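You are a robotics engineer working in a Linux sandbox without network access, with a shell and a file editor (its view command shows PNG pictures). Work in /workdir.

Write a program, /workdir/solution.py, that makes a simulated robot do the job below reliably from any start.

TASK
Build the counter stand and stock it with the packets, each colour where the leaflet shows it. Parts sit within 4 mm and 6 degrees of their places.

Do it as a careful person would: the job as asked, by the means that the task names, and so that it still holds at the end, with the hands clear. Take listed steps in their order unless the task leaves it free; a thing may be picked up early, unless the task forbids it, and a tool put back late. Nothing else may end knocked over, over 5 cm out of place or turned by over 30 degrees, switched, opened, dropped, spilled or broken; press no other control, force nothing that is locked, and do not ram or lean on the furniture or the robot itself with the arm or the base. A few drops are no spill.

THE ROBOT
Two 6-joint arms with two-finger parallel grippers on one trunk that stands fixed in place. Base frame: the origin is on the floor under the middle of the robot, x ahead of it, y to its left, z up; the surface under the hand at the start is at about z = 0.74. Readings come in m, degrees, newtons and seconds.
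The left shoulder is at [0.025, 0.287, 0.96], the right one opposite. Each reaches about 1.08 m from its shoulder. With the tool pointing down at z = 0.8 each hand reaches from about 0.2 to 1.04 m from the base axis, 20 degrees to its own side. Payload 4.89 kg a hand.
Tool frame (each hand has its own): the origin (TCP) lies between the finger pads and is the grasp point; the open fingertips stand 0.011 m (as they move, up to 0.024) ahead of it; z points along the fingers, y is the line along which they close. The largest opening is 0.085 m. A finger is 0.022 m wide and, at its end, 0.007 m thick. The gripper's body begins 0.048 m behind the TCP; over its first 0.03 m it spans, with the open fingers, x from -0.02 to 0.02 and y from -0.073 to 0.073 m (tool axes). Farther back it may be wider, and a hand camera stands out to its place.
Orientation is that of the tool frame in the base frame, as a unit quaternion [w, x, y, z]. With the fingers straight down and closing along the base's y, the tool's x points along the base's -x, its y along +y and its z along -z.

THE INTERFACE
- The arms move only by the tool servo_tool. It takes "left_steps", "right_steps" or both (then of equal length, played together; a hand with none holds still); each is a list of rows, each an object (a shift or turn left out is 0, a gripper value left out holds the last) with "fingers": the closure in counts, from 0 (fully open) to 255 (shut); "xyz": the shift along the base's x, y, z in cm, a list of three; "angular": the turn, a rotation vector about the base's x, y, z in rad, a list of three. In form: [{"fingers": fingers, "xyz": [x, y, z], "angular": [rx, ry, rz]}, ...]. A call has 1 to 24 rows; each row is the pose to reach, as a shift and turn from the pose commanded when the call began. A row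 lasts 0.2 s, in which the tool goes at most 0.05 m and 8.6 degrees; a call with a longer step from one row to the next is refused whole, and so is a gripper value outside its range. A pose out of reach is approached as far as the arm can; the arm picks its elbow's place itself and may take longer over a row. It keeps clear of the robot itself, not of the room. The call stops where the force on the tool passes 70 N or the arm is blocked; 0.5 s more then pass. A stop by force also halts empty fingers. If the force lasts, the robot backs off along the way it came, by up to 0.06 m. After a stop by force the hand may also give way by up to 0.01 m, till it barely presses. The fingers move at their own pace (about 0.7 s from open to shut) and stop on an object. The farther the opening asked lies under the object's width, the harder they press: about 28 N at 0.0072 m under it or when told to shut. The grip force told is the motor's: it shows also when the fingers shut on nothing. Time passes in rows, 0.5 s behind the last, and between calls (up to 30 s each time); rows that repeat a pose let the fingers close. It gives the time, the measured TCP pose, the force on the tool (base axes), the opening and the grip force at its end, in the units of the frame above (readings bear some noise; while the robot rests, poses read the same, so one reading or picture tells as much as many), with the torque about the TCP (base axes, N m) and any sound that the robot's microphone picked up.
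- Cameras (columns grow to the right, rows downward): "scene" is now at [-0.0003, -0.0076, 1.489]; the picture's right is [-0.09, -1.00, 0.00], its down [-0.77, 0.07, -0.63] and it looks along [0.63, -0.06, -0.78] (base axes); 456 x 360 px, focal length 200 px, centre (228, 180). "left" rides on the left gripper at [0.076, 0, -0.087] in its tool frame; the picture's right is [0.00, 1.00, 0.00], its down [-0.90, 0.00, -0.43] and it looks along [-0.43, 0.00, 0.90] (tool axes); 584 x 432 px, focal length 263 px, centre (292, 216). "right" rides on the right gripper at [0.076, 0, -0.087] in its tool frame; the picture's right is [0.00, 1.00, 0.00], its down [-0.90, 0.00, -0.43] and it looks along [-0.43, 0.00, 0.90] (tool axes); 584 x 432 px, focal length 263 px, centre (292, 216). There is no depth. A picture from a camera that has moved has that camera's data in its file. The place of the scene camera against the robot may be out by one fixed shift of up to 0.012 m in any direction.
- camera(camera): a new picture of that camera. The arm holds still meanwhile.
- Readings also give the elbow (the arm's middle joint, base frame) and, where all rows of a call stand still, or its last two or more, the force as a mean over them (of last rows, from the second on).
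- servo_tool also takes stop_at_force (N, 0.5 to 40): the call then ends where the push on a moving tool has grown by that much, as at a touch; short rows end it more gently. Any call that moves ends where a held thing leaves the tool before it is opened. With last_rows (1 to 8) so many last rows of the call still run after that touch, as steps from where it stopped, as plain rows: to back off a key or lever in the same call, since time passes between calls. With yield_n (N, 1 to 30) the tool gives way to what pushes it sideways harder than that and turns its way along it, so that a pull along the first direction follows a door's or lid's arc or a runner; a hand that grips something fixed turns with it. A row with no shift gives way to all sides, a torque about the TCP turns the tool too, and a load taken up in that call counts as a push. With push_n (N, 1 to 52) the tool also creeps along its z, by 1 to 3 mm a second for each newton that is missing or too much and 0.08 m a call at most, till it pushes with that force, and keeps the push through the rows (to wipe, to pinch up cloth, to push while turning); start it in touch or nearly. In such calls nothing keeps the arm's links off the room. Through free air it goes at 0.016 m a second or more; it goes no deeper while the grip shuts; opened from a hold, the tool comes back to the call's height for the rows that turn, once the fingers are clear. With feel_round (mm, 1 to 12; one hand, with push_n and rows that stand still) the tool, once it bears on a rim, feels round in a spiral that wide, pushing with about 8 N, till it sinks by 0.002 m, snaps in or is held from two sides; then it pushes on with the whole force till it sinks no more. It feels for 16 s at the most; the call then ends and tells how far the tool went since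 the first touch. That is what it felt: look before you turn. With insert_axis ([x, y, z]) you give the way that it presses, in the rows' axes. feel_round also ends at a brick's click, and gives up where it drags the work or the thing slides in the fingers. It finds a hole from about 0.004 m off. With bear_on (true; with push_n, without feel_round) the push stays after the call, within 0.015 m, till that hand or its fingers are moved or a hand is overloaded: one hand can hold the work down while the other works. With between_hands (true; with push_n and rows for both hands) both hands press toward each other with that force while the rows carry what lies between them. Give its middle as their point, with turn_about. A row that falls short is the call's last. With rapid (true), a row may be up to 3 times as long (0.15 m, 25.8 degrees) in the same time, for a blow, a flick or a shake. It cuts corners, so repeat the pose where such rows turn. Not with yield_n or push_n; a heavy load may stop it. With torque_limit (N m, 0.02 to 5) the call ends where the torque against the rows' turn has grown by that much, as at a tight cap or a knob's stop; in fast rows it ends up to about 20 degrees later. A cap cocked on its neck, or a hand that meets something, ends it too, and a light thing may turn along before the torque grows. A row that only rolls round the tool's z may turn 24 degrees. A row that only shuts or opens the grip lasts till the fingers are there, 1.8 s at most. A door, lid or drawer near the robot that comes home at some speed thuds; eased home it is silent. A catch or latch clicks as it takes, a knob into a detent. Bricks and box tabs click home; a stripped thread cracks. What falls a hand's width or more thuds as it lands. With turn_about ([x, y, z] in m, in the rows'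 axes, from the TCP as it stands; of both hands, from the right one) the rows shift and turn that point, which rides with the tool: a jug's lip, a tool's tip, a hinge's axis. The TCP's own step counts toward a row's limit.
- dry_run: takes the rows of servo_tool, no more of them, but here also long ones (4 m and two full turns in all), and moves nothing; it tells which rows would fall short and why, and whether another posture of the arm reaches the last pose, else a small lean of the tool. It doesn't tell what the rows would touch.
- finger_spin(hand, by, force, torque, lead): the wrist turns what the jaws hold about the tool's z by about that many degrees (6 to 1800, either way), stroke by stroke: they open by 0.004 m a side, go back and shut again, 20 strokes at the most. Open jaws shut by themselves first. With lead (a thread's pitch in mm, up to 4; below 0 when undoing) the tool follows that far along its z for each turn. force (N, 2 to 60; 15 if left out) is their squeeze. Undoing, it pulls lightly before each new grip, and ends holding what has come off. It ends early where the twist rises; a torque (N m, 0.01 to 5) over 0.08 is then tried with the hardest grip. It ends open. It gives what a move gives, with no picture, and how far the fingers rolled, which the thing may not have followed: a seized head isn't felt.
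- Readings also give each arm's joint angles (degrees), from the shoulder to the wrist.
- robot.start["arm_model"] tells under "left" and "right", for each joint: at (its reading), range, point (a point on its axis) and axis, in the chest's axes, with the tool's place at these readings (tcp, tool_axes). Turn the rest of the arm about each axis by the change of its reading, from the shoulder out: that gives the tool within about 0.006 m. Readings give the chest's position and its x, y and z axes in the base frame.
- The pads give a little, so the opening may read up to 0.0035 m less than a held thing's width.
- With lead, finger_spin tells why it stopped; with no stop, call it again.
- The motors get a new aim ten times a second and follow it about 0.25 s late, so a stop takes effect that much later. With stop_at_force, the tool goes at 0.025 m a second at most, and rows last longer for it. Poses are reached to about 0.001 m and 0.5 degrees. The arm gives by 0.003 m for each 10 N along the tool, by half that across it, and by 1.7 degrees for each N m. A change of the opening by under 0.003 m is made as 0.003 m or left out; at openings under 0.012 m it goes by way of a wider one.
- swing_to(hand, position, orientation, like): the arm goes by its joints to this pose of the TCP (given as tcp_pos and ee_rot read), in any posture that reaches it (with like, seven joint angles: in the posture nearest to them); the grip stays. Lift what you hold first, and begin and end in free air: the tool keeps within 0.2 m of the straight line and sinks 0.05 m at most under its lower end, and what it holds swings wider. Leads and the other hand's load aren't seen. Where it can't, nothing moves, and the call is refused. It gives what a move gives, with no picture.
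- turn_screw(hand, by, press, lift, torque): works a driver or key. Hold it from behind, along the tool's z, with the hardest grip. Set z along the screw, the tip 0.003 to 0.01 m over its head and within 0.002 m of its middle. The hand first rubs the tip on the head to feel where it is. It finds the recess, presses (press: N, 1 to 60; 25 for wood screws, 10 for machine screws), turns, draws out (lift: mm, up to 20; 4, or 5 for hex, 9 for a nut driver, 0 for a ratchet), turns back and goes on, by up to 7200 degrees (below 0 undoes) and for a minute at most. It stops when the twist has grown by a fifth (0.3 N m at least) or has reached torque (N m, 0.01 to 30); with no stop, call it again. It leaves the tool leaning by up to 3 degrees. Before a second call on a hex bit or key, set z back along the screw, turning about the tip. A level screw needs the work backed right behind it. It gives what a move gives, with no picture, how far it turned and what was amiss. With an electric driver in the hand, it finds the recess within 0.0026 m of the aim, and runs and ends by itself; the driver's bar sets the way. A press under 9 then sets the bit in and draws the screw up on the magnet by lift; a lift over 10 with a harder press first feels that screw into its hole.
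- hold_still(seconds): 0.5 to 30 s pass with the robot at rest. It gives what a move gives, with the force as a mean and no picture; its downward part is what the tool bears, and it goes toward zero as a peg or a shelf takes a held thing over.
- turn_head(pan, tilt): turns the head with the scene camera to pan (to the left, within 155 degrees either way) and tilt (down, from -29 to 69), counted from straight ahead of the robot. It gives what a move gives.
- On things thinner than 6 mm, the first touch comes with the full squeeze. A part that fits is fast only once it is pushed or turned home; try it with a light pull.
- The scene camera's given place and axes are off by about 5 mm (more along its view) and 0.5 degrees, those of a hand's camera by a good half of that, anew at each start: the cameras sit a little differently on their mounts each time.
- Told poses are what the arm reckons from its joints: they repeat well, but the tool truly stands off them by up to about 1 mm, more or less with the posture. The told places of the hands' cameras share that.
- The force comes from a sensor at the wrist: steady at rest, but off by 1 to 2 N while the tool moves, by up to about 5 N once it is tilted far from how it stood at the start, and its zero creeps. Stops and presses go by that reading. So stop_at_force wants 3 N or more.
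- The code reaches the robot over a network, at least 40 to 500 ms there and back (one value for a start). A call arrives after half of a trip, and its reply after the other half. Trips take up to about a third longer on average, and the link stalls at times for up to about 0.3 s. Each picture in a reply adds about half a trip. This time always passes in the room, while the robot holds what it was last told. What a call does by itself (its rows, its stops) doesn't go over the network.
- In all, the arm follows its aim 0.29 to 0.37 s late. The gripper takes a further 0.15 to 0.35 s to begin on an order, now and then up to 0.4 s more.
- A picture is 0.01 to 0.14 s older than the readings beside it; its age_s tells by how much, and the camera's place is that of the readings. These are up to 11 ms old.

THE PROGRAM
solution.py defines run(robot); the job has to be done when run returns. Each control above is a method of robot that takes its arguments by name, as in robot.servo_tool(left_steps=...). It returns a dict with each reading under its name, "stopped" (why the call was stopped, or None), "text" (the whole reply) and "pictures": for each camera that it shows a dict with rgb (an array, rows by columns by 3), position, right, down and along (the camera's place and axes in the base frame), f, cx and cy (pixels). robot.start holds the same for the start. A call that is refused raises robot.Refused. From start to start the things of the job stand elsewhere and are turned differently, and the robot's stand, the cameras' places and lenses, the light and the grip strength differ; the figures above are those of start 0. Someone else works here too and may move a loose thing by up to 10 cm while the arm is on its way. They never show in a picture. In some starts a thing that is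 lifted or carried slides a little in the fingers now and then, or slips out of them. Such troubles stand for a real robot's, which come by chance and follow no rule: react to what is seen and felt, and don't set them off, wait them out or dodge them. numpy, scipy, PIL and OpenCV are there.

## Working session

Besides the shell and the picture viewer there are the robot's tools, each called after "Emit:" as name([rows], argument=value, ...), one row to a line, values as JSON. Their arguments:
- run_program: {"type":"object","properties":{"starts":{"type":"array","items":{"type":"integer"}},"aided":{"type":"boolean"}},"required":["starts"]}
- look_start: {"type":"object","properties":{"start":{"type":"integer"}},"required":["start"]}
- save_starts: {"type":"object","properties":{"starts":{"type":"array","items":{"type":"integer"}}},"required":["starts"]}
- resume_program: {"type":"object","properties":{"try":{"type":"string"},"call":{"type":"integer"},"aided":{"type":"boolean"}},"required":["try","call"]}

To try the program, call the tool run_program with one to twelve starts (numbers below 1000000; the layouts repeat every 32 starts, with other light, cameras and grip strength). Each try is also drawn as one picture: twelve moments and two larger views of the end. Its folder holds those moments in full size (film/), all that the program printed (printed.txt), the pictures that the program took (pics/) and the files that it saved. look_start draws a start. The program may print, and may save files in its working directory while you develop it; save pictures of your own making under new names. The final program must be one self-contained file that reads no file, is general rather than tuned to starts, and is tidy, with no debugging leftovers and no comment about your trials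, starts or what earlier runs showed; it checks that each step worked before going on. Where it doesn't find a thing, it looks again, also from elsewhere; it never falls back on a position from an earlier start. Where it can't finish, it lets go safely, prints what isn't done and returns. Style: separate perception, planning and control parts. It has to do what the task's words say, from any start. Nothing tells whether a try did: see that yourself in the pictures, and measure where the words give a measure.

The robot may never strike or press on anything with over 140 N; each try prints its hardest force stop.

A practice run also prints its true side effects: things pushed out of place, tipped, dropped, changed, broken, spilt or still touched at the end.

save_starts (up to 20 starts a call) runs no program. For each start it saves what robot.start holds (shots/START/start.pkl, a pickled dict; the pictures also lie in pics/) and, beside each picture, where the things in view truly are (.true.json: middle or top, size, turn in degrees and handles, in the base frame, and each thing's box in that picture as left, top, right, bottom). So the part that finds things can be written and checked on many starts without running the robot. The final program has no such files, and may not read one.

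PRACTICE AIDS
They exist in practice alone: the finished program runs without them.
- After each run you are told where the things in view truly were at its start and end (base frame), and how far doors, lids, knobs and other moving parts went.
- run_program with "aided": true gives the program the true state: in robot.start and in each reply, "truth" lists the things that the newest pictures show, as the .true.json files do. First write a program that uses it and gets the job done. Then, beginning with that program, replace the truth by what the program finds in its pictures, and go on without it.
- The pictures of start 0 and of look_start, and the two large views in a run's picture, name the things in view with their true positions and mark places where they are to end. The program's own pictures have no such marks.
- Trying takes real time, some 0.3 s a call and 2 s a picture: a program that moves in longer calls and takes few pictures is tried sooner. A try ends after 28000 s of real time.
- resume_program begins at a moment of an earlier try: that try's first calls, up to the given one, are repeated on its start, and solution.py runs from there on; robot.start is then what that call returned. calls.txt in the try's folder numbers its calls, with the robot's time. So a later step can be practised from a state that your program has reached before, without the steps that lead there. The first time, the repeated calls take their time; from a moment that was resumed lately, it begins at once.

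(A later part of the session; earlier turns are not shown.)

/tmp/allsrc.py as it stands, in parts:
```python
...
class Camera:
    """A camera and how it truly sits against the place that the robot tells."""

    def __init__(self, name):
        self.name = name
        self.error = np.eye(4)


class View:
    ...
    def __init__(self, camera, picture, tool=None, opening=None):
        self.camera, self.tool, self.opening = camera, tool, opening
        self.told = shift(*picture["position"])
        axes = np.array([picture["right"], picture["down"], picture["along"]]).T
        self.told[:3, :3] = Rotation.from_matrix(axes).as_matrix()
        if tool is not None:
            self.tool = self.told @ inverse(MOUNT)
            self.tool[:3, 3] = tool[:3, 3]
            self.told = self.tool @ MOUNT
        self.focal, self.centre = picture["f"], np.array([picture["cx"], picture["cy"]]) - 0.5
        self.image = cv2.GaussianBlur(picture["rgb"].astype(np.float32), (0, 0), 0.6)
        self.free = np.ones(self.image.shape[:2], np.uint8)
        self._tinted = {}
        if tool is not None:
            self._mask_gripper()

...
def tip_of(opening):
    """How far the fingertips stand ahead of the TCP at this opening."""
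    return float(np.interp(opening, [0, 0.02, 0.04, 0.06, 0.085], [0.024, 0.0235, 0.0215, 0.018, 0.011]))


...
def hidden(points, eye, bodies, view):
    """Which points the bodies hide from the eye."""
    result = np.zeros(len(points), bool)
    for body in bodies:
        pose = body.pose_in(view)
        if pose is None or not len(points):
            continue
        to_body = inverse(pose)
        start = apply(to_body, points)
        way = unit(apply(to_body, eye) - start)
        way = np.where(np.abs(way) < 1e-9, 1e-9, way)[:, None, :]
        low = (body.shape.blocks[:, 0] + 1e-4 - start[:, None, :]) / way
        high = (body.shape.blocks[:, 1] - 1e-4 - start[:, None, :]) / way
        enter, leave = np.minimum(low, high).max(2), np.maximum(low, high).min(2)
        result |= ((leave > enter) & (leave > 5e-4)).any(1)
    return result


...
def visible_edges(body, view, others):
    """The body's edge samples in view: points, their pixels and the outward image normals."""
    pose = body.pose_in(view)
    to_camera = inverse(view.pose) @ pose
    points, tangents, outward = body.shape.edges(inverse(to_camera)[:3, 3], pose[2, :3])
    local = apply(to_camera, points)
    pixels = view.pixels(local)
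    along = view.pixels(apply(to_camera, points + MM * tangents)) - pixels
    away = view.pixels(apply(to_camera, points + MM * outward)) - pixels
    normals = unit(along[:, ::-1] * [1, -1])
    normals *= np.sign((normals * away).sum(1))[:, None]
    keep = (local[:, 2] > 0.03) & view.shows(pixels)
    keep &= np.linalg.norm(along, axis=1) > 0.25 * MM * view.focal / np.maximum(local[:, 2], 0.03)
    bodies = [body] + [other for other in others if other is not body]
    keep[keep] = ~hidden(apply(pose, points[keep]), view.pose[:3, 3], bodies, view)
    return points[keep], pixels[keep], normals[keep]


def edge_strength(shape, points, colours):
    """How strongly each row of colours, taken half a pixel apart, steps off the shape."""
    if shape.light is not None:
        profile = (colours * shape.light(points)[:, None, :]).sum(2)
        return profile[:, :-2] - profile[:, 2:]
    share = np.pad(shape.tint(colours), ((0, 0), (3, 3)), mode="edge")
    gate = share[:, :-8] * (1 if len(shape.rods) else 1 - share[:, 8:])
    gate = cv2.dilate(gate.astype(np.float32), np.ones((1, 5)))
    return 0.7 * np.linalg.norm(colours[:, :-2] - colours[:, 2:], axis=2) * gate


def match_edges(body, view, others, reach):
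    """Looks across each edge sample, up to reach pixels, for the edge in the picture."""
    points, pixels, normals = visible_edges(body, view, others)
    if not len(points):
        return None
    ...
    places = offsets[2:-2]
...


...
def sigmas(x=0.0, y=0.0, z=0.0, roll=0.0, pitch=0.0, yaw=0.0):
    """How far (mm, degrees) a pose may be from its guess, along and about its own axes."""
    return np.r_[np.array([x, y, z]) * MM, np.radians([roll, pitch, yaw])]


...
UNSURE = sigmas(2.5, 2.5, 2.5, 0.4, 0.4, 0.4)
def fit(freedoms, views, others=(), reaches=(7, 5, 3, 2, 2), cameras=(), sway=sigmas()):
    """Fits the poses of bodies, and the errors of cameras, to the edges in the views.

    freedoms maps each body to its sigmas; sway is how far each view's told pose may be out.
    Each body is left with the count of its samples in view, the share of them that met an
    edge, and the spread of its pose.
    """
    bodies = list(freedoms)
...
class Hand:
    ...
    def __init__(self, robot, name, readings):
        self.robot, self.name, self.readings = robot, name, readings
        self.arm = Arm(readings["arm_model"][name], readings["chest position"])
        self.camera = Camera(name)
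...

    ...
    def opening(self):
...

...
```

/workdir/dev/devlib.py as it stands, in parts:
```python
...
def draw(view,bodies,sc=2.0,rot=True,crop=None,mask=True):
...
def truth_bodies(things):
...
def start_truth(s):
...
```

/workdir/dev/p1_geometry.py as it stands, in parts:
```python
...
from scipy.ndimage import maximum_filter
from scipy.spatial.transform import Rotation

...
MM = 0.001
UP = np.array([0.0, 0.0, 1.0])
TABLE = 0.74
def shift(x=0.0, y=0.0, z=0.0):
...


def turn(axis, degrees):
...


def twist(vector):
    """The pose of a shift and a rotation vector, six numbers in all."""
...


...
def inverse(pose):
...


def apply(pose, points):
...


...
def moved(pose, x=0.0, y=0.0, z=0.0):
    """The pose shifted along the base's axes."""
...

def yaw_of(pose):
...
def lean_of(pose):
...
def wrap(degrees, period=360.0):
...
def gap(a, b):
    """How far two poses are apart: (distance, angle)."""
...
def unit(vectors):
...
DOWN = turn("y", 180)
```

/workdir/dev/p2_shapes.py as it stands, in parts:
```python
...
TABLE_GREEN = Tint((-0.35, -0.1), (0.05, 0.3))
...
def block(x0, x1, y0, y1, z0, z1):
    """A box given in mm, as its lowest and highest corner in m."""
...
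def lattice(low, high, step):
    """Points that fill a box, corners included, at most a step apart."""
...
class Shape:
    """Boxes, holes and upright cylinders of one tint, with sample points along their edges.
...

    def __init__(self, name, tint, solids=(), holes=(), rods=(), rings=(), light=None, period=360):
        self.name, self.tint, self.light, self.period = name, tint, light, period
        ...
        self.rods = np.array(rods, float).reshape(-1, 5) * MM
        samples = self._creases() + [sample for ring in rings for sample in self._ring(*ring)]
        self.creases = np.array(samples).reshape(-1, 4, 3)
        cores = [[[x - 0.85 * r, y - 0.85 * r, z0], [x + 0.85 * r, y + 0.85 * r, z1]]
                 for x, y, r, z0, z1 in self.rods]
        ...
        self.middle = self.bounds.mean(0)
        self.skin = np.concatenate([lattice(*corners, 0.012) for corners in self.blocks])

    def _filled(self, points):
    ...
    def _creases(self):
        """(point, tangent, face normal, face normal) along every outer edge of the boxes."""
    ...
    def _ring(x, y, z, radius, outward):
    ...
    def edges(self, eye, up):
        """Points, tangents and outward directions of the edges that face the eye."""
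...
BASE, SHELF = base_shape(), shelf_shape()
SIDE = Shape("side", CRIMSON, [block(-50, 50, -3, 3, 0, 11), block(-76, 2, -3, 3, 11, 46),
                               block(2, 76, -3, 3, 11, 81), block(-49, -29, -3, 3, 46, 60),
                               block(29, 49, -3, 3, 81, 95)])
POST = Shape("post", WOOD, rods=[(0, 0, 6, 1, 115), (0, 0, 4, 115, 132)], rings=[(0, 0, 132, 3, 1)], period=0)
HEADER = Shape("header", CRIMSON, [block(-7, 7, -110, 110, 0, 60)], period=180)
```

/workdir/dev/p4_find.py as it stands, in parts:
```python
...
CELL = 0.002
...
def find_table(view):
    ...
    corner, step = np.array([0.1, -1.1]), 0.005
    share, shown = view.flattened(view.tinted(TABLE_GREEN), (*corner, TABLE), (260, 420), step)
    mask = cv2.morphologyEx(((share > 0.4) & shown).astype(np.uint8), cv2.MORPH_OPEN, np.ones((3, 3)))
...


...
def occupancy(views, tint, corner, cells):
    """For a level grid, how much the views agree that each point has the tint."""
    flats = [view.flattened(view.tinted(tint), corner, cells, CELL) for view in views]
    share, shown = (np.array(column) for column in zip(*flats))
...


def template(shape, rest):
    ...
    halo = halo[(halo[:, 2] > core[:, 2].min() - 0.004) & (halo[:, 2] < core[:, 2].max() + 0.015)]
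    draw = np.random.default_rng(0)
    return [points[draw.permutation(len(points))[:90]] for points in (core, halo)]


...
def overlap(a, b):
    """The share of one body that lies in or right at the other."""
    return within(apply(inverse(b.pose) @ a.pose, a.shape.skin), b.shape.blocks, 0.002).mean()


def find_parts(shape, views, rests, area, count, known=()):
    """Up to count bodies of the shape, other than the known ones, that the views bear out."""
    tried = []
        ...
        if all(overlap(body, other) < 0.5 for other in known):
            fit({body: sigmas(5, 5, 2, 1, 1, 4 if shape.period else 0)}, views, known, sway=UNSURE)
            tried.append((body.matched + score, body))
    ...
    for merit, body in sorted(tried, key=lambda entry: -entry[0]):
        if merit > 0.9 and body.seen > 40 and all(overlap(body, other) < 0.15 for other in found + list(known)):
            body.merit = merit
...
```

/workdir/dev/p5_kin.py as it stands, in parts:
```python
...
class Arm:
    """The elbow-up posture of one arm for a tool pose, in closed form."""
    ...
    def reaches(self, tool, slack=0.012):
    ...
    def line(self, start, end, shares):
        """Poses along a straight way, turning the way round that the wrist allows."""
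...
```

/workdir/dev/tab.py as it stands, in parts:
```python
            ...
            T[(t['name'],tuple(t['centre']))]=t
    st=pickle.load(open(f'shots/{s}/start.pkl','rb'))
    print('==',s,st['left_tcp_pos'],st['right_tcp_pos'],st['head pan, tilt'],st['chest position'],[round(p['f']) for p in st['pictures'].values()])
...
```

View /workdir/dev/a.png

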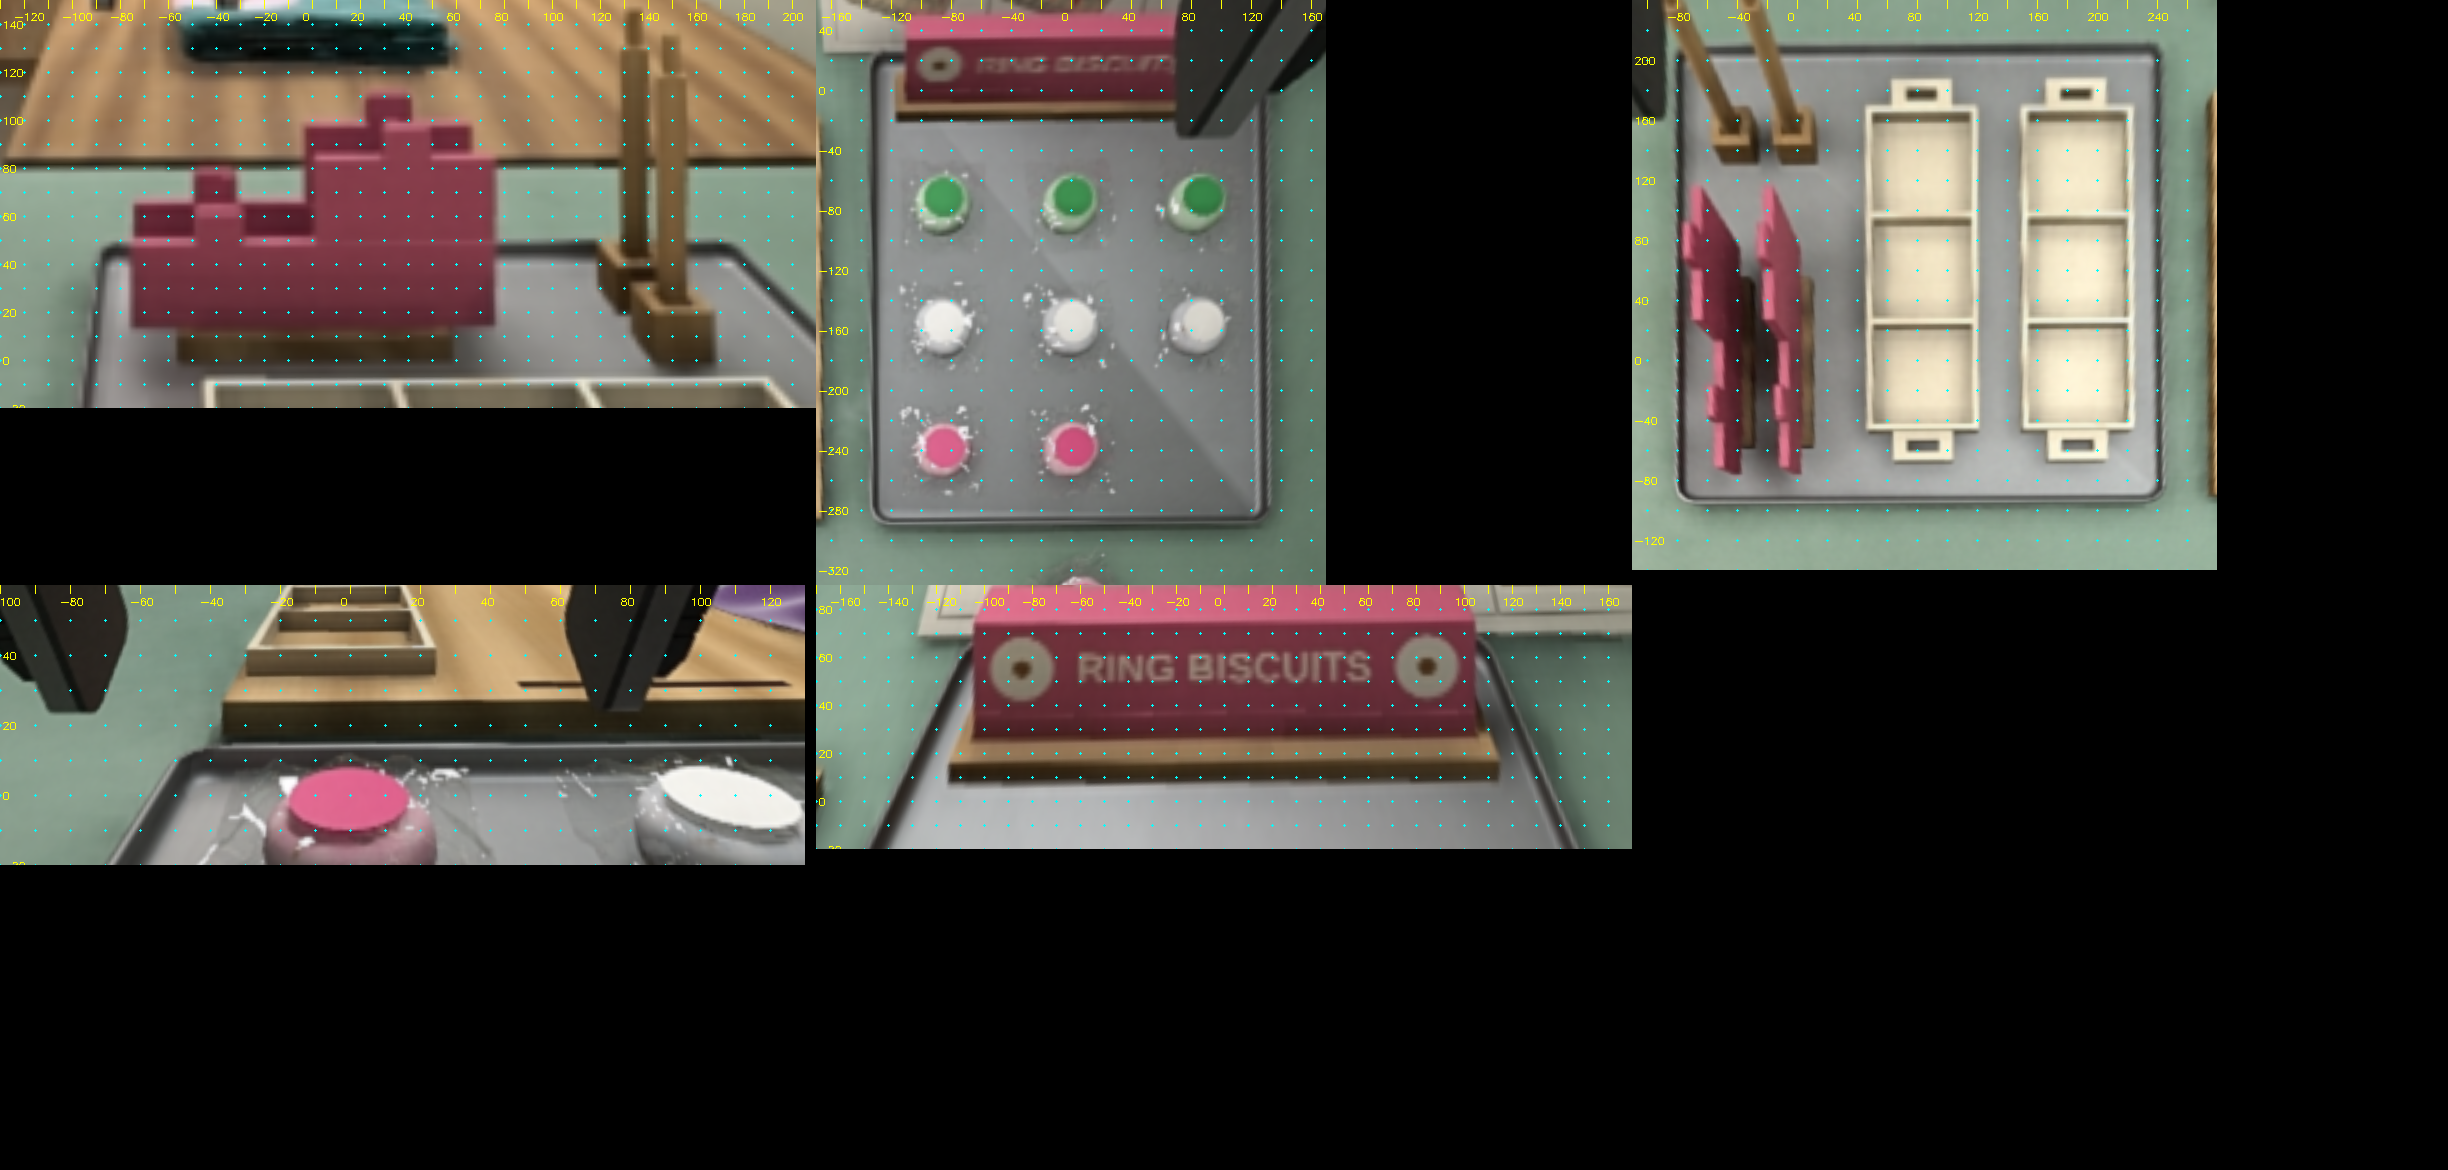

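```bash
cd /workdir && python3 - <<'E'
s=open('/workdir/dev/p2_shapes.py').read()
s=s.replace('''    def __init__(self, name, tint, solids=(), holes=(), rods=(), rings=(), light=None, period=360):''',
'''    def __init__(self, name, tint=None, solids=(), holes=(), rods=(), rings=(), light=None, period=360):''')
s=s.replace('''        samples = self._creases() + [sample for ring in rings for sample in self._ring(*ring)]
        self.creases = np.array(samples).reshape(-1, 4, 3)
        cores''','''        cores''')
s=s.replace('''        self.skin = np.concatenate([lattice(*corners, 0.012) for corners in self.blocks])
''','''        if tint is not None:
            samples = self._creases() + [sample for ring in rings for sample in self._ring(*ring)]
            self.creases = np.array(samples).reshape(-1, 4, 3)
            self.skin = np.concatenate([lattice(*corners, 0.012) for corners in self.blocks])
''')
s+='''

def tray_shape(x, y):
    rims = [block(s * x, s * (x - 6), -y, y, 0, 14) for s in (-1, 1)]
    rims += [block(-x, x, s * y, s * (y - 6), 0, 14) for s in (-1, 1)]
    return Shape("tray", solids=[block(-x, x, -y, y, 0, 3.5)] + rims)


TRAY_FLOOR = TABLE + 0.0037
PARTS_TRAY, PACKET_TRAY = tray_shape(154, 162), tray_shape(158, 134)
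HOLDERS = {SIDE: Shape("rack", solids=[block(-57, 57, 4 * s, 10 * s, 0, 11) for s in (-1, 1)]),
           POST: Shape("holder", solids=[block(-13, 13, -13, 13, 0, 22)]),
           HEADER: Shape("holder", solids=[block(8 * s, 17 * s, -118, 118, 0, 10) for s in (-1, 1)])}
LEAFLET = Shape("leaflet", solids=[block(0, 120, -220, 220, 0, 305)])
CLOTH = Shape("cloth", solids=[block(140, 400, -120, 120, 0, 48)])
ROOM = Shape("room", solids=[block(-30, 830, -30, 2200, -200, 0), block(790, 1000, -200, 2200, 0, 1200),
                             block(-400, 1000, -200, 10, 0, 1200)])


@dataclass(frozen=True, eq=False)
class Place:
    """Where a part belongs on the base, and how far it is slid down into its seat."""
    name: str
    shape: Shape
    pose: np.ndarray
    depth: float


PLACES = [Place("right side", SIDE, shift(0.023, -0.117, 0.0016), 0.011),
          Place("left side", SIDE, shift(0.023, 0.117, 0.0016), 0.011),
          Place("lower shelf", SHELF, shift(-0.016, 0, 0.0476), 0.014),
          Place("upper shelf", SHELF, shift(0.062, 0, 0.0826), 0.014),
          Place("right post", POST, shift(0.1196, -0.085, 0.0126), 0.029),
          Place("left post", POST, shift(0.1196, 0.085, 0.0126), 0.029),
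          Place("header", HEADER, shift(0.1196, 0, 0.1276), 0.018)]
'''
open('/workdir/dev/p2_shapes.py','w').write(s)
E
cat > dev/p3_fit.py <<'E'


# =====================================================================================
# The gripper's outline, in the tool frame.
# =====================================================================================

def tip_of(opening):
    """How far the fingertips stand ahead of the TCP at this opening."""
    return float(np.interp(opening, [0, 0.02, 0.04, 0.06, 0.085], [0.024, 0.0235, 0.0215, 0.018, 0.011]))


def gripper_hulls(opening):
    """Corners of convex pieces that cover what a hand's camera sees of its own gripper."""
    half, tip = opening / 2, tip_of(opening)
    hulls = [list(product((-0.02, 0.02), (-0.024, 0.024), (-0.07, -0.048)))]
    for side in (-1, 1):
        def corners(depth, across, along):
            return list(product((-depth, depth), side * np.array(across), along))
        end = corners(0.011, (half, half + 0.007), [tip])
        back = corners(0.011, (half, half + 0.013), [tip - 0.007])
        root = corners(0.011, (half, half + 0.013), [tip - 0.036])
        joint = corners(0.014, (half + 0.002, half + 0.032), (tip - 0.046, tip - 0.052))
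        links = (corners(0.019, (half, half + 0.012), [tip - 0.052]) + corners(0.019, (0.006, 0.02), [-0.076])
                 + corners(0.016, [0.064 + 0.12 * opening], [-0.06 - 0.33 * opening]))
        hulls += [end + back + root, root + joint, joint + links]
    return [np.array(corners) for corners in hulls]


def gripper_spheres(opening):
    """Rows of x, y, z and radius that fill the gripper and its camera."""
    half, tip = opening / 2 / MM, tip_of(opening) / MM
    knuckle, crank = np.array([half + 22, tip - 53]), np.array([56 + 0.12 * half, -63 - 0.52 * half])
    finger = [(x, half + 3.5, tip - 3.5, 3.5) for x in (-7.8, 0, 7.8)]
    finger += [(x, half + 6.5, tip - back, 6.5) for x in (-5, 5) for back in (13, 23, 33)]
    finger += [(x, *spot) for x in (-5, 5) for spot in ((half + 9, tip - 46, 9), (*knuckle, 12))]
    finger += [(0, *(knuckle + share * (crank - knuckle)), 17) for share in (0.5, 1)]
    finger += [(x, half / 2 + 10, tip / 2 - 62, 10) for x in (-10, 10)] + [(0, 12, -68, 20), (0, 22, -90, 24)]
    body = [(0, 0, z, 41) for z in (-130, -170, -210)]
    body += [(85, 0, -98, 24), (55, 0, -114, 12), (-43, 0, -96, 22), (-43, 0, -110, 22)]
    return np.concatenate([finger, np.array(finger) * [1, -1, 1, 1], body]) * MM


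# =====================================================================================
# Perception, first part: pictures, and fitting the parts' edges to them.
# =====================================================================================

MOUNT = shift(0.0763, 0, -0.0866) @ turn("y", -25.49) @ turn("z", 90)


class Camera:
    """A camera and how it truly sits against the place that the robot tells."""

    def __init__(self, name):
        self.name = name
        self.error = np.eye(4)


class View:
    """One picture. From a hand, it comes with both tools' poses, its own opening and the other arm."""

    def __init__(self, camera, picture, tools=None, opening=None, other_arm=()):
        self.camera, self.tools = camera, dict(tools or {})
        self.told = shift(*picture["position"])
        axes = np.array([picture["right"], picture["down"], picture["along"]]).T
        self.told[:3, :3] = Rotation.from_matrix(axes).as_matrix()
        self.focal, self.centre = picture["f"], np.array([picture["cx"], picture["cy"]]) - 0.5
        self.image = cv2.GaussianBlur(picture["rgb"].astype(np.float32), (0, 0), 0.6)
        self.free = np.ones(self.image.shape[:2], np.uint8)
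        self._tinted = {}
        if tools:
            tool = self.told @ inverse(MOUNT)
            tool[:3, 3] = tools[camera.name][:3, 3]
            self.tools[camera.name], self.told = tool, tool @ MOUNT
            self._mask_robot(tool, opening, other_arm)

    @property
    def pose(self):
        return self.told @ self.camera.error

    def pixels(self, local):
        return self.focal * local[..., :2] / np.maximum(local[..., 2:], 1e-3) + self.centre

    def project(self, points):
        return self.pixels(apply(inverse(self.pose), points))

    def sample(self, pixels):
        grid = np.asarray(pixels, np.float32)
        return cv2.remap(self.image, grid[..., 0], grid[..., 1], cv2.INTER_LINEAR)

    def tinted(self, tint):
        if tint not in self._tinted:
            self._tinted[tint] = tint(self.image).astype(np.float32)
        return self._tinted[tint]

    def flattened(self, image, frame, cells, step):
        """The image laid on a grid in the frame's x-y plane (rows along x), and where it shows."""
        plane = (inverse(self.pose) @ frame)[:3][:, [1, 0, 3]] * [step, step, 1]
        lens = np.array([[self.focal, 0, self.centre[0]], [0, self.focal, self.centre[1]], [0, 0, 1]])
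        flat, shown = (cv2.warpPerspective(picture, lens @ plane, (int(cells[1]), int(cells[0])),
                                           flags=cv2.INTER_LINEAR | cv2.WARP_INVERSE_MAP)
                       for picture in (image, self.free))
        depth = np.add.outer(plane[2, 1] * np.arange(cells[0]), plane[2, 0] * np.arange(cells[1]))
        return flat, (shown > 0) & (depth + plane[2, 2] > 0.03)

    def shows(self, pixels):
        columns, rows = np.round(np.clip(pixels, -9, 9999)).astype(int).T
        height, width = self.free.shape
        inside = (columns > 3) & (columns < width - 4) & (rows > 3) & (rows < height - 4)
        return inside & (self.free[rows.clip(0, height - 1), columns.clip(0, width - 1)] > 0)

    def _mask_robot(self, tool, opening, other_arm):
        for corners in gripper_hulls(opening):
            outline = cv2.convexHull(np.round(self.project(apply(tool, corners))).astype(np.int32))
            cv2.fillConvexPoly(self.free, outline, 0)
        for *centre, radius in other_arm:
            local = apply(inverse(self.pose), centre)
            if local[2] > 0.4 * np.linalg.norm(local):
                size = self.focal * radius * np.linalg.norm(local) / local[2] ** 2
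                cv2.circle(self.free, self.pixels(local).round().astype(int).tolist(), round(size), 0, -1)
        self.free = cv2.erode(self.free, np.ones((7, 7), np.uint8))


@dataclass(eq=False)
class Body:
    """A thing and its pose: in the robot's frame, on another body, or in the named hand's tool frame."""
    shape: Shape
    pose: np.ndarray
    parent: "Body" = None
    holder: str = None
    seen: int = 0
    matched: float = 0.0

    def pose_with(self, tools):
        if self.holder is not None:
            return tools[self.holder] @ self.pose
        return self.pose if self.parent is None else self.parent.pose @ self.pose

    @property
    def lying(self):
        """The pose in the robot's frame, of a body that isn't held."""
        return self.pose_with({})


def hidden(points, eye, bodies, tools):
    """Which points the bodies hide from the eye."""
    result = np.zeros(len(points), bool)
    for body in bodies if len(points) else ():
        to_body = inverse(body.pose_with(tools))
        start = apply(to_body, points)
        way = apply(to_body, eye) - start
        way = np.where(np.abs(way) < 1e-9, 1e-9, way)[:, None, :]
        low = (body.shape.blocks[:, 0] + 1e-4 - start[:, None, :]) / way
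        high = (body.shape.blocks[:, 1] - 1e-4 - start[:, None, :]) / way
        enter, leave = np.minimum(low, high).max(2), np.maximum(low, high).min(2)
        result |= ((leave > enter) & (leave > 0.002) & (enter < 1)).any(1)
    return result


@dataclass
class EdgeMatch:
    points: np.ndarray
    normals: np.ndarray
    targets: np.ndarray
    weights: np.ndarray


def visible_edges(body, view, others):
    """The body's edge samples in view: points, their pixels and the outward image normals."""
    pose = body.pose_with(view.tools)
    to_camera = inverse(view.pose) @ pose
    points, tangents, outward = body.shape.edges(inverse(to_camera)[:3, 3], pose[2, :3])
    local = apply(to_camera, points)
    pixels = view.pixels(local)
    along = view.pixels(apply(to_camera, points + MM * tangents)) - pixels
    away = view.pixels(apply(to_camera, points + MM * outward)) - pixels
    normals = unit(along[:, ::-1] * [1, -1])
    normals *= np.sign((normals * away).sum(1))[:, None]
    keep = (local[:, 2] > 0.03) & view.shows(pixels)
    keep &= np.linalg.norm(along, axis=1) > 0.25 * MM * view.focal / np.maximum(local[:, 2], 0.03)
    bodies = [body] + [other for other in others if other is not body]
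    keep[keep] = ~hidden(apply(pose, points[keep]), view.pose[:3, 3], bodies, view.tools)
    return points[keep], pixels[keep], normals[keep]


def edge_strength(shape, points, colours):
    """How strongly each row of colours, taken half a pixel apart, steps off the shape."""
    if shape.light is not None:
        profile = (colours * shape.light(points)[:, None, :]).sum(2)
        return profile[:, :-2] - profile[:, 2:]
    share = np.pad(shape.tint(colours), ((0, 0), (3, 3)), mode="edge")
    gate = share[:, :-8] * (1 if len(shape.rods) else 1 - share[:, 8:])
    gate = cv2.dilate(gate.astype(np.float32), np.ones((1, 5)))
    return 0.7 * np.linalg.norm(colours[:, :-2] - colours[:, 2:], axis=2) * gate


def match_edges(body, view, others, reach):
    """Looks across each edge sample, up to reach pixels, for the edge in the picture."""
    points, pixels, normals = visible_edges(body, view, others)
    if not len(points):
        return None
    offsets = np.arange(-reach - 1.5, reach + 1.51, 0.5)
    colours = view.sample(pixels[:, None, :] + offsets[None, :, None] * normals[:, None, :])
    fall = edge_strength(body.shape, points, colours)
    before, here, after = fall[:, :-2], fall[:, 1:-1], fall[:, 2:]
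    places = offsets[2:-2]
    merit = np.where((here >= before) & (here > after), here, 0) / (1 + (places / reach) ** 2)
    best = merit.argmax(1)
    rows = np.arange(len(points))
    a, b, c = before[rows, best], here[rows, best], after[rows, best]
    place = places[best] + 0.25 * (c - a) / np.maximum(2 * b - a - c, 1e-3)
    strength = np.where(merit[rows, best] > 0, b, 0)
    weights = np.clip((strength - 2.5) / 8.0, 0, 1)
    return EdgeMatch(points, normals, pixels + np.clip(place, -reach, reach)[:, None] * normals, weights)


def edge_errors(match, body, view):
    """Pixel errors across the edges, and how twists of the body, its parent and the camera change them."""
    to_camera = inverse(view.pose) @ body.pose_with(view.tools)
    local = apply(to_camera, match.points)
    errors = ((view.pixels(local) - match.targets) * match.normals).sum(1)
    depth = np.maximum(local[:, 2:], 0.01)
    slope = view.focal / depth * np.c_[match.normals, -(match.normals * local[:, :2]).sum(1) / depth[:, 0]]
    own = slope @ to_camera[:3, :3]
    above = own @ body.pose[:3, :3].T
    return errors, {body: np.c_[own, np.cross(match.points, own)],
                    body.parent: np.c_[above, np.cross(apply(body.pose, match.points), above)],
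                    view.camera: -np.c_[slope, np.cross(local, slope)]}


def sigmas(x=0.0, y=0.0, z=0.0, roll=0.0, pitch=0.0, yaw=0.0):
    """How far (mm, degrees) a pose may be from its guess, along and about its own axes."""
    return np.r_[np.array([x, y, z]) * MM, np.radians([roll, pitch, yaw])]


ROUGH = sigmas(2.5, 2.5, 2.5, 0.4, 0.4, 0.4)
STEADY = sigmas(0.4, 0.4, 0.4, 0.08, 0.08, 0.08)


def fit(freedoms, views, others=(), reaches=(7, 5, 3, 2, 2), cameras=(), sway=STEADY, anchor=None):
    """Fits the poses of bodies, and the errors of cameras, to the edges in the views.

    freedoms maps each body to its sigmas; sway is how far the told pose of each view but the
    anchor may be out. Each body is left with the count of its samples in view and the share
    of them that met an edge.
    """
    bodies = list(freedoms)
    everything = bodies + [other for other in others if other not in freedoms]
    column = {thing: slice(6 * i, 6 * i + 6) for i, thing in enumerate(bodies + list(cameras) + list(views))}
    prior = np.concatenate([freedoms[body] for body in bodies] + [sigmas(3, 3, 3, 0.5, 0.5, 0.5)] * len(cameras)
                           + [sway * (view is not anchor) for view in views])
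    stiffness = 1 / np.maximum(prior, 1e-8) ** 2
    start = {body: body.pose for body in bodies} | {camera: camera.error for camera in cameras}
    told = {view: view.told for view in views}
    state = np.zeros(len(prior))
    for reach in reaches:
        matches = [(body, view, match_edges(body, view, everything, reach)) for view in views for body in bodies]
        for _ in range(3):
            normal, slope = np.diag(stiffness), stiffness * state
            tally = {body: np.zeros(2) for body in bodies}
            for body, view, match in (entry for entry in matches if entry[2] is not None):
                errors, changes = edge_errors(match, body, view)
                changes[view] = changes[view.camera]
                things = [thing for thing in changes if thing in column]
                places = np.r_[tuple(column[thing] for thing in things)]
                rows = np.hstack([changes[thing] for thing in things])
                weights = match.weights / (1 + (errors / (0.25 * reach)) ** 2)
                normal[np.ix_(places, places)] += rows.T @ (rows * weights[:, None])
                slope[places] += rows.T @ (errors * weights)
                tally[body] += len(errors), ((np.abs(errors) < 1.2) & (match.weights > 0.15)).sum()
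            state = state - np.linalg.solve(normal, slope)
            for body in bodies:
                body.pose = start[body] @ twist(state[column[body]])
            for camera in cameras:
                camera.error = start[camera] @ twist(state[column[camera]])
            for view in views:
                view.told = told[view] @ twist(state[column[view]])
    for view in views:
        view.fitted, view.told = view.told, told[view]
    for body in bodies:
        body.seen, body.matched = int(tally[body][0]), tally[body][1] / max(tally[body][0], 1)
E
python3 - <<'E'
s=open('/workdir/dev/p4_find.py').read()
s=s.replace("view.flattened(view.tinted(TABLE_GREEN), (*corner, TABLE), (260, 420), step)","view.flattened(view.tinted(TABLE_GREEN), shift(*corner, TABLE), (260, 420), step)")
s=s.replace("view.flattened(view.tinted(tint), corner, cells, CELL)","view.flattened(view.tinted(tint), shift(*corner), cells, CELL)")
s=s.replace('''    draw = np.random.default_rng(0)
    return [points[draw.permutation(len(points))[:90]] for points in (core, halo)]''','''    draw = np.random.default_rng(0)
    far = np.linalg.norm(halo[:, :2] - core[:, :2].mean(0), axis=1) ** 4
    return core[draw.permutation(len(core))[:90]], halo[draw.choice(len(halo), 90, p=far / far.sum())]''')
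s=s.replace("inverse(b.pose) @ a.pose","inverse(b.lying) @ a.lying")
s=s.replace('''def find_parts(shape, views, rests, area, count, known=()):
    """Up to count bodies of the shape, other than the known ones, that the views bear out."""''','''def find_parts(shape, views, rests, area, count, known=(), fixtures=()):
    """Up to count bodies of the shape, other than the known ones, that the views bear out."""''')
s=s.replace("views, known, sway=UNSURE)","views, [*known, *fixtures], sway=ROUGH)")
s=s.replace("if merit > 0.9 and","if merit > (1.3 if shape is POST else 0.95) and")
open('/workdir/dev/p4_find.py','w').write(s)
E
cat >> dev/p5_kin.py <<'E'

    def spheres(self, tool, opening):
        """Rows of x, y, z and radius that fill the gripper, the wrist and the forearm."""
        elbow, end, knuckle, centre = self.posture(tool).joints
        links = [(*(elbow + share * (end - elbow)), 0.052) for share in (0.2, 0.4, 0.6, 0.8)]
        links += [(*point, 0.06) for point in (end, (end + knuckle) / 2, knuckle, (knuckle + centre) / 2, centre)]
        gripper = gripper_spheres(opening)
        return np.concatenate([np.c_[apply(tool, gripper[:, :3]), gripper[:, 3]], links, [(*elbow, 0.075)]])
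E
cat > dev/p6_plan.py <<'E'


# =====================================================================================
# Planning, second part: free space, routes, viewpoints and grips.
# =====================================================================================

class Space:
    """Boxes and spheres to keep clear of."""

    def __init__(self, bodies, tools=None, spheres=()):
        self.bodies, self.tools = list(bodies), tools
        self.spheres = np.reshape(spheres, (-1, 4))
        frames = [inverse(body.pose_with(tools) @ shift(*corners.mean(0)))
                  for body in bodies for corners in body.shape.blocks]
        self.turns = np.array([frame[:3, :3] for frame in frames]).reshape(-1, 3).T
        self.shifts = np.array([frame[:3, 3] for frame in frames])
        self.halves = np.concatenate([np.diff(body.shape.blocks, axis=1)[:, 0] / 2 for body in bodies])

    def clearance(self, spheres):
        """The least gap that the spheres leave; to the other arm, 15 mm of it don't count."""
        local = (spheres[:, :3] @ self.turns).reshape(len(spheres), -1, 3) + self.shifts
        beyond = np.abs(local) - self.halves
        distances = np.linalg.norm(np.maximum(beyond, 0), axis=2) + np.minimum(beyond.max(2), 0)
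        between = cdist(spheres[:, :3], self.spheres[:, :3]) - self.spheres[:, 3] - 0.015
        return float((np.c_[distances, between] - spheres[:, 3:]).min())

    def in_sight(self, points, eye):
        """The share of the points that nothing hides from the eye."""
        rays = unit(eye - points)
        offsets = self.spheres[None, :, :3] - points[:, None, :]
        ahead = np.clip((offsets * rays[:, None, :]).sum(2), 0, np.linalg.norm(eye - points, axis=1)[:, None])
        behind_arm = np.linalg.norm(offsets - ahead[..., None] * rays[:, None, :], axis=2) < self.spheres[:, 3]
        return 1 - (behind_arm.any(1) | hidden(points, eye, self.bodies, self.tools)).mean()


@dataclass
class Mover:
    """An arm, with the opening of its gripper and the body that it holds."""
    arm: Arm
    opening: float
    load: Body = None

    def spheres(self, tool):
        spheres = self.arm.spheres(tool, self.opening)
        if self.load is None:
            return spheres
        skin = apply(tool @ self.load.pose, self.load.shape.skin)
        return np.concatenate([spheres, np.c_[skin, np.zeros(len(skin))]])

    def passes(self, space, poses, margin):
        """Whether the straight ways between the poses are within reach and clear by the margin."""
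        def shares(distance, angle):
            count = int(max(distance / 0.02, angle / 8)) + 1
            return np.arange(1, count + 1) / count

        tools = [tool for start, end in zip(poses, poses[1:]) for tool in self.arm.line(start, end, shares)]
        tools = tools[len(tools) // 2::3] + tools
        return all(self.arm.reaches(tool, 0.006) and space.clearance(self.spheres(tool)) > margin for tool in tools)

    def route(self, space, start, goal):
        """Poses that lead to the goal by the lowest clear way, or None."""
        margin = min([0.018] + [space.clearance(self.spheres(tool)) - 0.002 for tool in (start, goal)])
        if self.passes(space, [start, goal], margin):
            return [goal]

        def raised(tool, height, back):
            toward = unit((self.arm.shoulder - tool[:3, 3]) * [1, 1, 0])
            return moved(tool, *(back * toward + max(height - tool[2, 3], 0) * UP))

        lowest = min(start[2, 3], goal[2, 3])
        options = product(np.arange(lowest + 0.025, 1.17, 0.025), (0, 0.06, 0.14), (0, 0.06, 0.14))
        for height, first, second in sorted(options, key=lambda o: o[0] + o[1] + o[2]):
            poses = [start, raised(start, height, first), raised(goal, height, second), goal]
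            if all(self.arm.reaches(tool, 0.006) for tool in poses[1:]) and self.passes(space, poses, margin):
                return [pose for before, pose in zip(poses, poses[1:]) if max(gap(before, pose)) > 1e-4]
        return None


def sighting(target, distance, heading, slant):
    """The tool pose whose camera sees the target, clear of the fingers, along a ray slanted off the vertical."""
    tool = turn("z", heading) @ turn("y", 17 - slant) @ DOWN
    ray = (turn("z", heading) @ turn("y", -slant))[:3, :3] @ -UP
    tool[:3, 3] = np.asarray(target) - distance * ray - tool[:3, :3] @ MOUNT[:3, 3]
    return tool


def viewpoints(mover, space, points, distance, heading, slant, period=360):
    """Clear tool poses from which the points are seen, those most like the wished one first."""
    target, options = points.mean(0), []
    for turned, slanted, scale in product(range(-165, 181, 15), (0, -10, 10, -20, 20, -30), (1, 1.25, 0.8)):
        cost = abs(wrap(turned - heading, period)) + 1.5 * abs(slanted) + 60 * abs(scale - 1) + 0.05 * abs(turned)
        options.append((cost, turned, slant + slanted, distance * scale))
    put_off = []
    for _, turned, slanted, away in sorted(options)[:260]:
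        tool = sighting(target, away, turned, slanted)
        if slanted < 70 and mover.arm.reaches(tool) and space.clearance(mover.spheres(tool)) > 0.02:
            if space.in_sight(points, (tool @ MOUNT)[:3, 3]) > 0.7:
                yield tool
            else:
                put_off.append(tool)
    yield from put_off


@dataclass
class Grasp:
    """The tool's pose in a part's frame, the part's width there and the opening to come and go with."""
    tool: np.ndarray
    width: float
    opening: float
    cost: float


def pinch(pads, heading, tilt, width, opening, cost=0.0):
    """A grasp from above with the pads' middle at a point (mm), tilted about the closing axis."""
    tool = shift(*np.array(pads) * MM) @ turn("z", heading) @ turn("y", -tilt) @ DOWN
    tool = tool @ shift(z=0.019 - tip_of(width * MM))
    return Grasp(tool, width * MM, opening * MM, cost + abs(tilt) * (1.0 if tilt > 0 else 1.5))


GRASPS = {
    SIDE: [pinch((x, 0, z), heading, tilt, 6, 28, abs(x - 15) + 1.5 * (z - 62))
           for x, z, heading, tilt in product((15, 30), (62, 68, 74), (0, 180), (0, 12, 24, 36, 45, -15, -30))],
    SHELF: [pinch((0, y, 21.5 + 0.15 * abs(tilt)), heading, tilt, 74, 85, abs(y))
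            for y, heading, tilt in product((0, -25, 25), (90, -90), (0, 15, -15))]
    + [pinch((0, y, 24 + 0.15 * abs(tilt)), heading, tilt, 4, 26, 40)
       for y, heading, tilt in product((-35, 35), (0, 180), (0, 15, 25))],
    POST: [pinch((0, 0, z), heading, tilt, 12, 32, z - 100)
           for z, heading, tilt in product((100, 110), range(0, 360, 30), (0, 15, 30, 42))],
    HEADER: [pinch((0, y, 43), heading, tilt, 14, 36, 0.7 * abs(y))
             for y, heading, tilt in product((0, -30, 30, -55, 55), (90, -90), (0, 15, 30, 42, -15, -30, -42))],
}


@dataclass
class Move:
    """How one arm takes a body and in which of its like poses it leaves it."""
    arm: Arm
    grasp: Grasp
    seat: np.ndarray


def headroom(body, tool, opening):
    """How far the open fingers must rise to stand clear above the body."""
    spheres = gripper_spheres(opening)
    lowest = (apply(tool, spheres[:, :3])[:, 2] - spheres[:, 3]).min()
    return apply(body.lying, body.shape.skin)[:, 2].max() + 0.02 - lowest


def moves(arms, body, grasps, seats, lift, space):
    """The ways of bringing the body to one of the seats that are within reach and clear, best first.

    The space holds everything but the body itself.
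    """
    def strain(arm, tool, rise):
        if not (arm.reaches(tool) and arm.reaches(moved(tool, z=rise))):
            return np.inf
        posture = arm.posture(tool)
        return 600 * max(0.07 - posture.slack, 0) + 0.4 * max(abs(posture.roll) - 100, 0)

    def gap_left(arm, tool, opening, rise):
        return min(space.clearance(arm.spheres(moved(tool, z=z), opening)) for z in (0, rise / 3, 2 * rise / 3, rise))

    options = []
    for arm, grasp in product(arms, grasps):
        take = body.lying @ grasp.tool
        rise = headroom(body, take, grasp.opening)
        cost = grasp.cost + strain(arm, take, rise)
        for seat in seats if cost < np.inf and take[2, 2] < 0 else ():
            put = seat @ grasp.tool
            total = cost + strain(arm, put, max(rise, lift)) + 0.1 * gap(take, put)[1]
            if total < np.inf:
                options.append((total, take, put, rise, Move(arm, grasp, seat)))
    tight = []
    for _, take, put, rise, move in sorted(options, key=lambda option: option[0]):
        left = min(gap_left(move.arm, tool, move.grasp.opening, rise) for tool in (take, put))
        if left > 0.002:
            yield move
        elif left > 0:
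            tight.append(move)
    yield from tight
E
sed -i 's/^from scipy.spatial.transform import Rotation/from scipy.spatial.distance import cdist\nfrom scipy.spatial.transform import Rotation/' dev/p1_geometry.py
cat > /tmp/a.py <<'E'
exec(open('/workdir/dev/devlib.py').read())
for s in range(32):
    st=pickle.load(open(f'shots/{s}/start.pkl','rb')); B=truth_bodies(start_truth(s))
    arms=[Arm(st['arm_model'][h],st['chest position']) for h in ('left','right')]
    base=B['base'][0]; hd=B['header'][0]; sides=sorted(B['side'],key=lambda b:b.pose[1,3]); ns=sides[0]
    posts=[Body(POST,q.pose@shift(0.15)) for q in sides]
    c0=hd.pose[:2,3]+[-.575,-.312]
    fx=[Body(ROOM,shift(*c0,TABLE)),Body(CLOTH,base.pose),Body(LEAFLET,shift(*hd.pose[:2,3],TABLE)@shift(.035,-.04)@turn('y',26)),
        Body(PACKET_TRAY,hd.pose@shift(-.13,0,-.0037)),Body(PARTS_TRAY,ns.pose@shift(.058,-.082,-.0037))]+[Body(HOLDERS[b.shape],b.pose) for b in sides+posts+[hd]]
    loose=sides+B['shelf']+posts+[hd]; done=[]; out=[]
    t=time.time()
    for pl in PLACES:
        seats=[base.pose@pl.pose@turn('z',a) for a in {SHELF:(0,180),POST:range(0,360,30)}.get(pl.shape,(0,))]
        for b in sorted([b for b in loose if b.shape is pl.shape],key=lambda b:b.pose[1,3]):
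            sp=Space([base]+fx+done+[o for o in loose if o is not b])
            m=next(moves(arms,b,GRASPS[pl.shape],seats,pl.depth+0.03,sp),None)
            if m: break
        if m is None: out.append('---NONE---')
        else:
            g=m.grasp; tk=b.pose@g.tool; pt=m.seat@g.tool
            out.append('%s t%2.0f c%2.0f h%4.0f/%-4.0f'%('LR'[arms.index(m.arm)],180-lean_of(tk),g.cost,yaw_of(tk@DOWN),yaw_of(pt@DOWN)))
        loose.remove(b); done.append(Body(pl.shape,base.pose@pl.pose))
    print('%2d'%s,' | '.join(out),'%.1fs'%(time.time()-t))
E
python3 /tmp/a.py
```

```text
 0 L t12 c12 h  -3/0    | L t 0 c 0 h  -3/0    | R t 0 c40 h  87/0    | L t 0 c 0 h  -3/-90  | L t30 c30 h  27/-30  | L t 0 c 0 h  -3/0    | R t 0 c 0 h  90/90   1.0s
 1 L t12 c12 h   1/2    | L t 0 c 0 h   1/2    | R t 0 c40 h  91/2    | L t 0 c 0 h   1/-88  | L t15 c15 h -59/-28  | L t 0 c 0 h   1/2    | R t 0 c 0 h  90/92   0.9s
 2 L t36 c45 h  -2/-5   | L t 0 c 0 h  -2/-5   | L t 0 c40 h -92/-5   | L t15 c15 h  -2/-95  | L t42 c42 h  -2/-35  | L t15 c15 h -32/-35  | R t 0 c 0 h  90/85   0.8s
 3 L t12 c12 h  -2/0    | L t 0 c 0 h  -2/0    | L t 0 c 0 h  -2/-90  | L t15 c15 h  -2/-90  | L t30 c30 h  28/-30  | L t15 c15 h  -2/0    | R t30 c30 h  90/90   0.7s
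 4 L t12 c12 h  -3/2    | L t 0 c 0 h  -3/2    | L t 0 c 0 h  -3/-88  | L t 0 c 0 h  -3/-88  | L t15 c15 h  27/2    | L t 0 c 0 h  -3/2    | R t 0 c 0 h  90/92   1.0s
 5 L t12 c12 h   0/-2   | L t 0 c 0 h   0/-2   | L t 0 c40 h -90/-2   | L t 0 c 0 h   0/-92  | L t 0 c 0 h -60/-2   | L t 0 c 0 h   0/-2   | R t 0 c 0 h  90/88   1.1s
 6 R t36 c45 h  -4/0    | L t 0 c 0 h  -4/0    | R t 0 c40 h  86/0    | R t15 c15 h  -4/90   | ---NONE--- | L t30 c30 h -34/-30  | R t 0 c 0 h -90/-90  0.7s
 7 L t12 c12 h  -1/0    | L t 0 c 0 h  -1/0    | L t 0 c40 h  89/0    | L t 0 c 0 h  -1/-90  | L t15 c15 h -61/-30  | L t 0 c 0 h  -1/0    | R t 0 c 0 h  90/90   0.9s
 8 L t12 c12 h   0/0    | L t 0 c 0 h   0/0    | L t 0 c40 h -88/-0   | L t15 c15 h   0/-90  | L t42 c42 h   0/0    | L t15 c15 h -30/-30  | ---NONE--- 0.6s
 9 R t12 c12 h   0/-4   | L t24 c24 h   0/-4   | R t 0 c40 h  90/-4   | R t15 c15 h   0/86   | R t42 c42 h  30/26   | L t42 c42 h -30/-34  | R t 0 c 0 h -90/-94  0.7s
10 L t12 c12 h   0/0    | L t 0 c 0 h   0/0    | L t 0 c 0 h   0/-90  | L t 0 c 0 h   0/-90  | L t15 c15 h -60/-30  | L t 0 c 0 h   0/0    | R t 0 c 0 h  90/90   1.0s
11 R t12 c12 h  -1/0    | L t 0 c 0 h  -1/0    | R t 0 c40 h  89/0    | R t 0 c 0 h  -7/-90  | R t15 c15 h  29/30   | L t15 c15 h -31/-30  | R t 0 c 0 h -90/-90  1.0s
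12 L t24 c33 h  -1/-2   | L t 0 c 0 h  -1/-2   | L t 0 c40 h -91/-2   | L t15 c15 h  -1/-92  | L t42 c42 h  -1/-32  | L t15 c15 h -31/-32  | R t15 c15 h  90/88   0.6s
13 L t12 c12 h   0/-2   | L t 0 c 0 h   0/-2   | L t 0 c40 h -90/-2   | L t 0 c 0 h   0/-92  | L t30 c30 h  30/-32  | L t 0 c 0 h   0/-2   | R t 0 c 0 h  90/88   0.9s
14 L t12 c12 h   0/0    | L t 0 c 0 h   0/0    | L t 0 c40 h -90/-0   | L t 0 c 0 h   0/-90  | L t30 c30 h  30/-30  | L t 0 c 0 h   0/0    | R t 0 c 0 h  90/90   1.0s
15 L t12 c12 h   1/0    | L t 0 c 0 h   1/0    | L t 0 c40 h -89/-0   | L t 0 c 0 h   1/-90  | L t15 c15 h -59/-30  | L t 0 c 0 h   1/0    | R t 0 c 0 h  90/90   0.9s
16 R t12 c12 h   0/0    | L t 0 c 0 h   0/0    | L t 0 c40 h -90/-0   | L t 0 c 0 h   0/-90  | R t30 c30 h  30/30   | L t 0 c 0 h   0/0    | R t 0 c 0 h -90/-90  1.1s
17 L t12 c12 h   0/0    | L t 0 c 0 h   0/0    | L t 0 c40 h  90/0    | L t 0 c 0 h   0/-90  | L t15 c15 h -60/-30  | L t 0 c 0 h   0/0    | R t15 c15 h  90/90   0.8s
18 R t12 c12 h   1/0    | L t 0 c 0 h   1/0    | R t 0 c 0 h   1/90   | R t 0 c 0 h   2/90   | R t30 c30 h  31/30   | L t15 c15 h   1/0    | R t 0 c 0 h -90/-90  0.9s
19 L t12 c12 h   2/-2   | L t 0 c 0 h   2/-2   | L t 0 c40 h -88/-2   | L t 0 c 0 h   2/-92  | L t15 c15 h -58/-32  | L t 0 c 0 h   2/-2   | R t 0 c 0 h  90/88   0.9s
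20 L t12 c12 h   0/0    | L t 0 c 0 h   0/0    | L t 0 c40 h -90/-0   | L t 0 c 0 h -17/-90  | L t30 c30 h  30/-30  | L t 0 c 0 h   0/0    | R t 0 c 0 h  90/90   1.0s
21 L t12 c12 h  -4/0    | L t 0 c 0 h  -4/0    | R t 0 c40 h  86/0    | L t 0 c 0 h  -4/-90  | L t30 c30 h  26/-30  | L t 0 c 0 h  -4/0    | R t 0 c 0 h  90/90   0.9s
22 L t12 c12 h   0/3    | L t 0 c 0 h   0/3    | L t 0 c 0 h   0/-87  | L t 0 c 0 h   0/-87  | L t15 c15 h  30/3    | L t 0 c 0 h   0/3    | R t 0 c 0 h  92/93   1.0s
23 R t12 c12 h   4/-1   | L t 0 c 0 h   4/-1   | L t 0 c40 h -86/-1   | R t 0 c 0 h   4/89   | R t15 c15 h  34/29   | L t15 c15 h   4/-1   | R t 0 c 0 h -90/-91  1.1s
24 L t12 c12 h   2/0    | L t 0 c 0 h   2/0    | L t 0 c 0 h   2/-90  | L t 0 c 0 h   2/-90  | L t15 c15 h -58/-30  | L t 0 c 0 h   2/0    | R t 0 c 0 h  90/90   0.9s
25 L t12 c12 h  -6/0    | L t 0 c 0 h  -6/0    | L t 0 c40 h  84/0    | L t 0 c 0 h  -6/-90  | L t30 c30 h  24/-30  | L t 0 c 0 h  -6/0    | R t 0 c 0 h  90/90   1.0s
26 L t12 c12 h  -6/0    | L t 0 c 0 h  -6/0    | L t 0 c40 h  84/0    | L t 0 c 0 h  -6/-90  | L t15 c15 h -66/-30  | L t 0 c 0 h  -6/0    | R t15 c15 h  91/90   0.8s
27 L t12 c12 h   0/0    | L t 0 c 0 h   0/0    | L t 0 c40 h -90/-0   | L t 0 c 0 h   0/-90  | L t30 c30 h  30/-30  | L t 0 c 0 h   0/0    | R t 0 c 0 h  90/90   1.0s
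28 R t12 c12 h   2/0    | L t12 c12 h   2/0    | R t 0 c40 h  92/0    | R t15 c15 h   2/90   | R t42 c42 h  32/30   | L t30 c30 h -28/-30  | R t 0 c 0 h -90/-90  0.7s
29 L t12 c12 h  -3/0    | L t 0 c 0 h  -3/0    | L t 0 c 0 h  -3/-90  | L t 0 c 0 h  -3/-90  | L t30 c30 h  27/-30  | L t 0 c 0 h  -3/0    | R t 0 c 0 h  90/90   0.8s
30 R t12 c12 h   0/0    | L t 0 c 0 h   0/0    | L t 0 c40 h -90/-0   | R t 0 c 0 h   0/-90  | R t42 c42 h  30/30   | L t15 c15 h -30/-30  | R t 0 c 0 h -90/-90  0.8s
31 L t36 c45 h  -3/0    | L t 0 c 0 h  -3/0    | R t 0 c40 h  87/0    | L t15 c15 h  -3/-90  | L t42 c42 h  -3/-30  | L t15 c15 h  -3/0    | R t 0 c 0 h  90/90   0.8s
```

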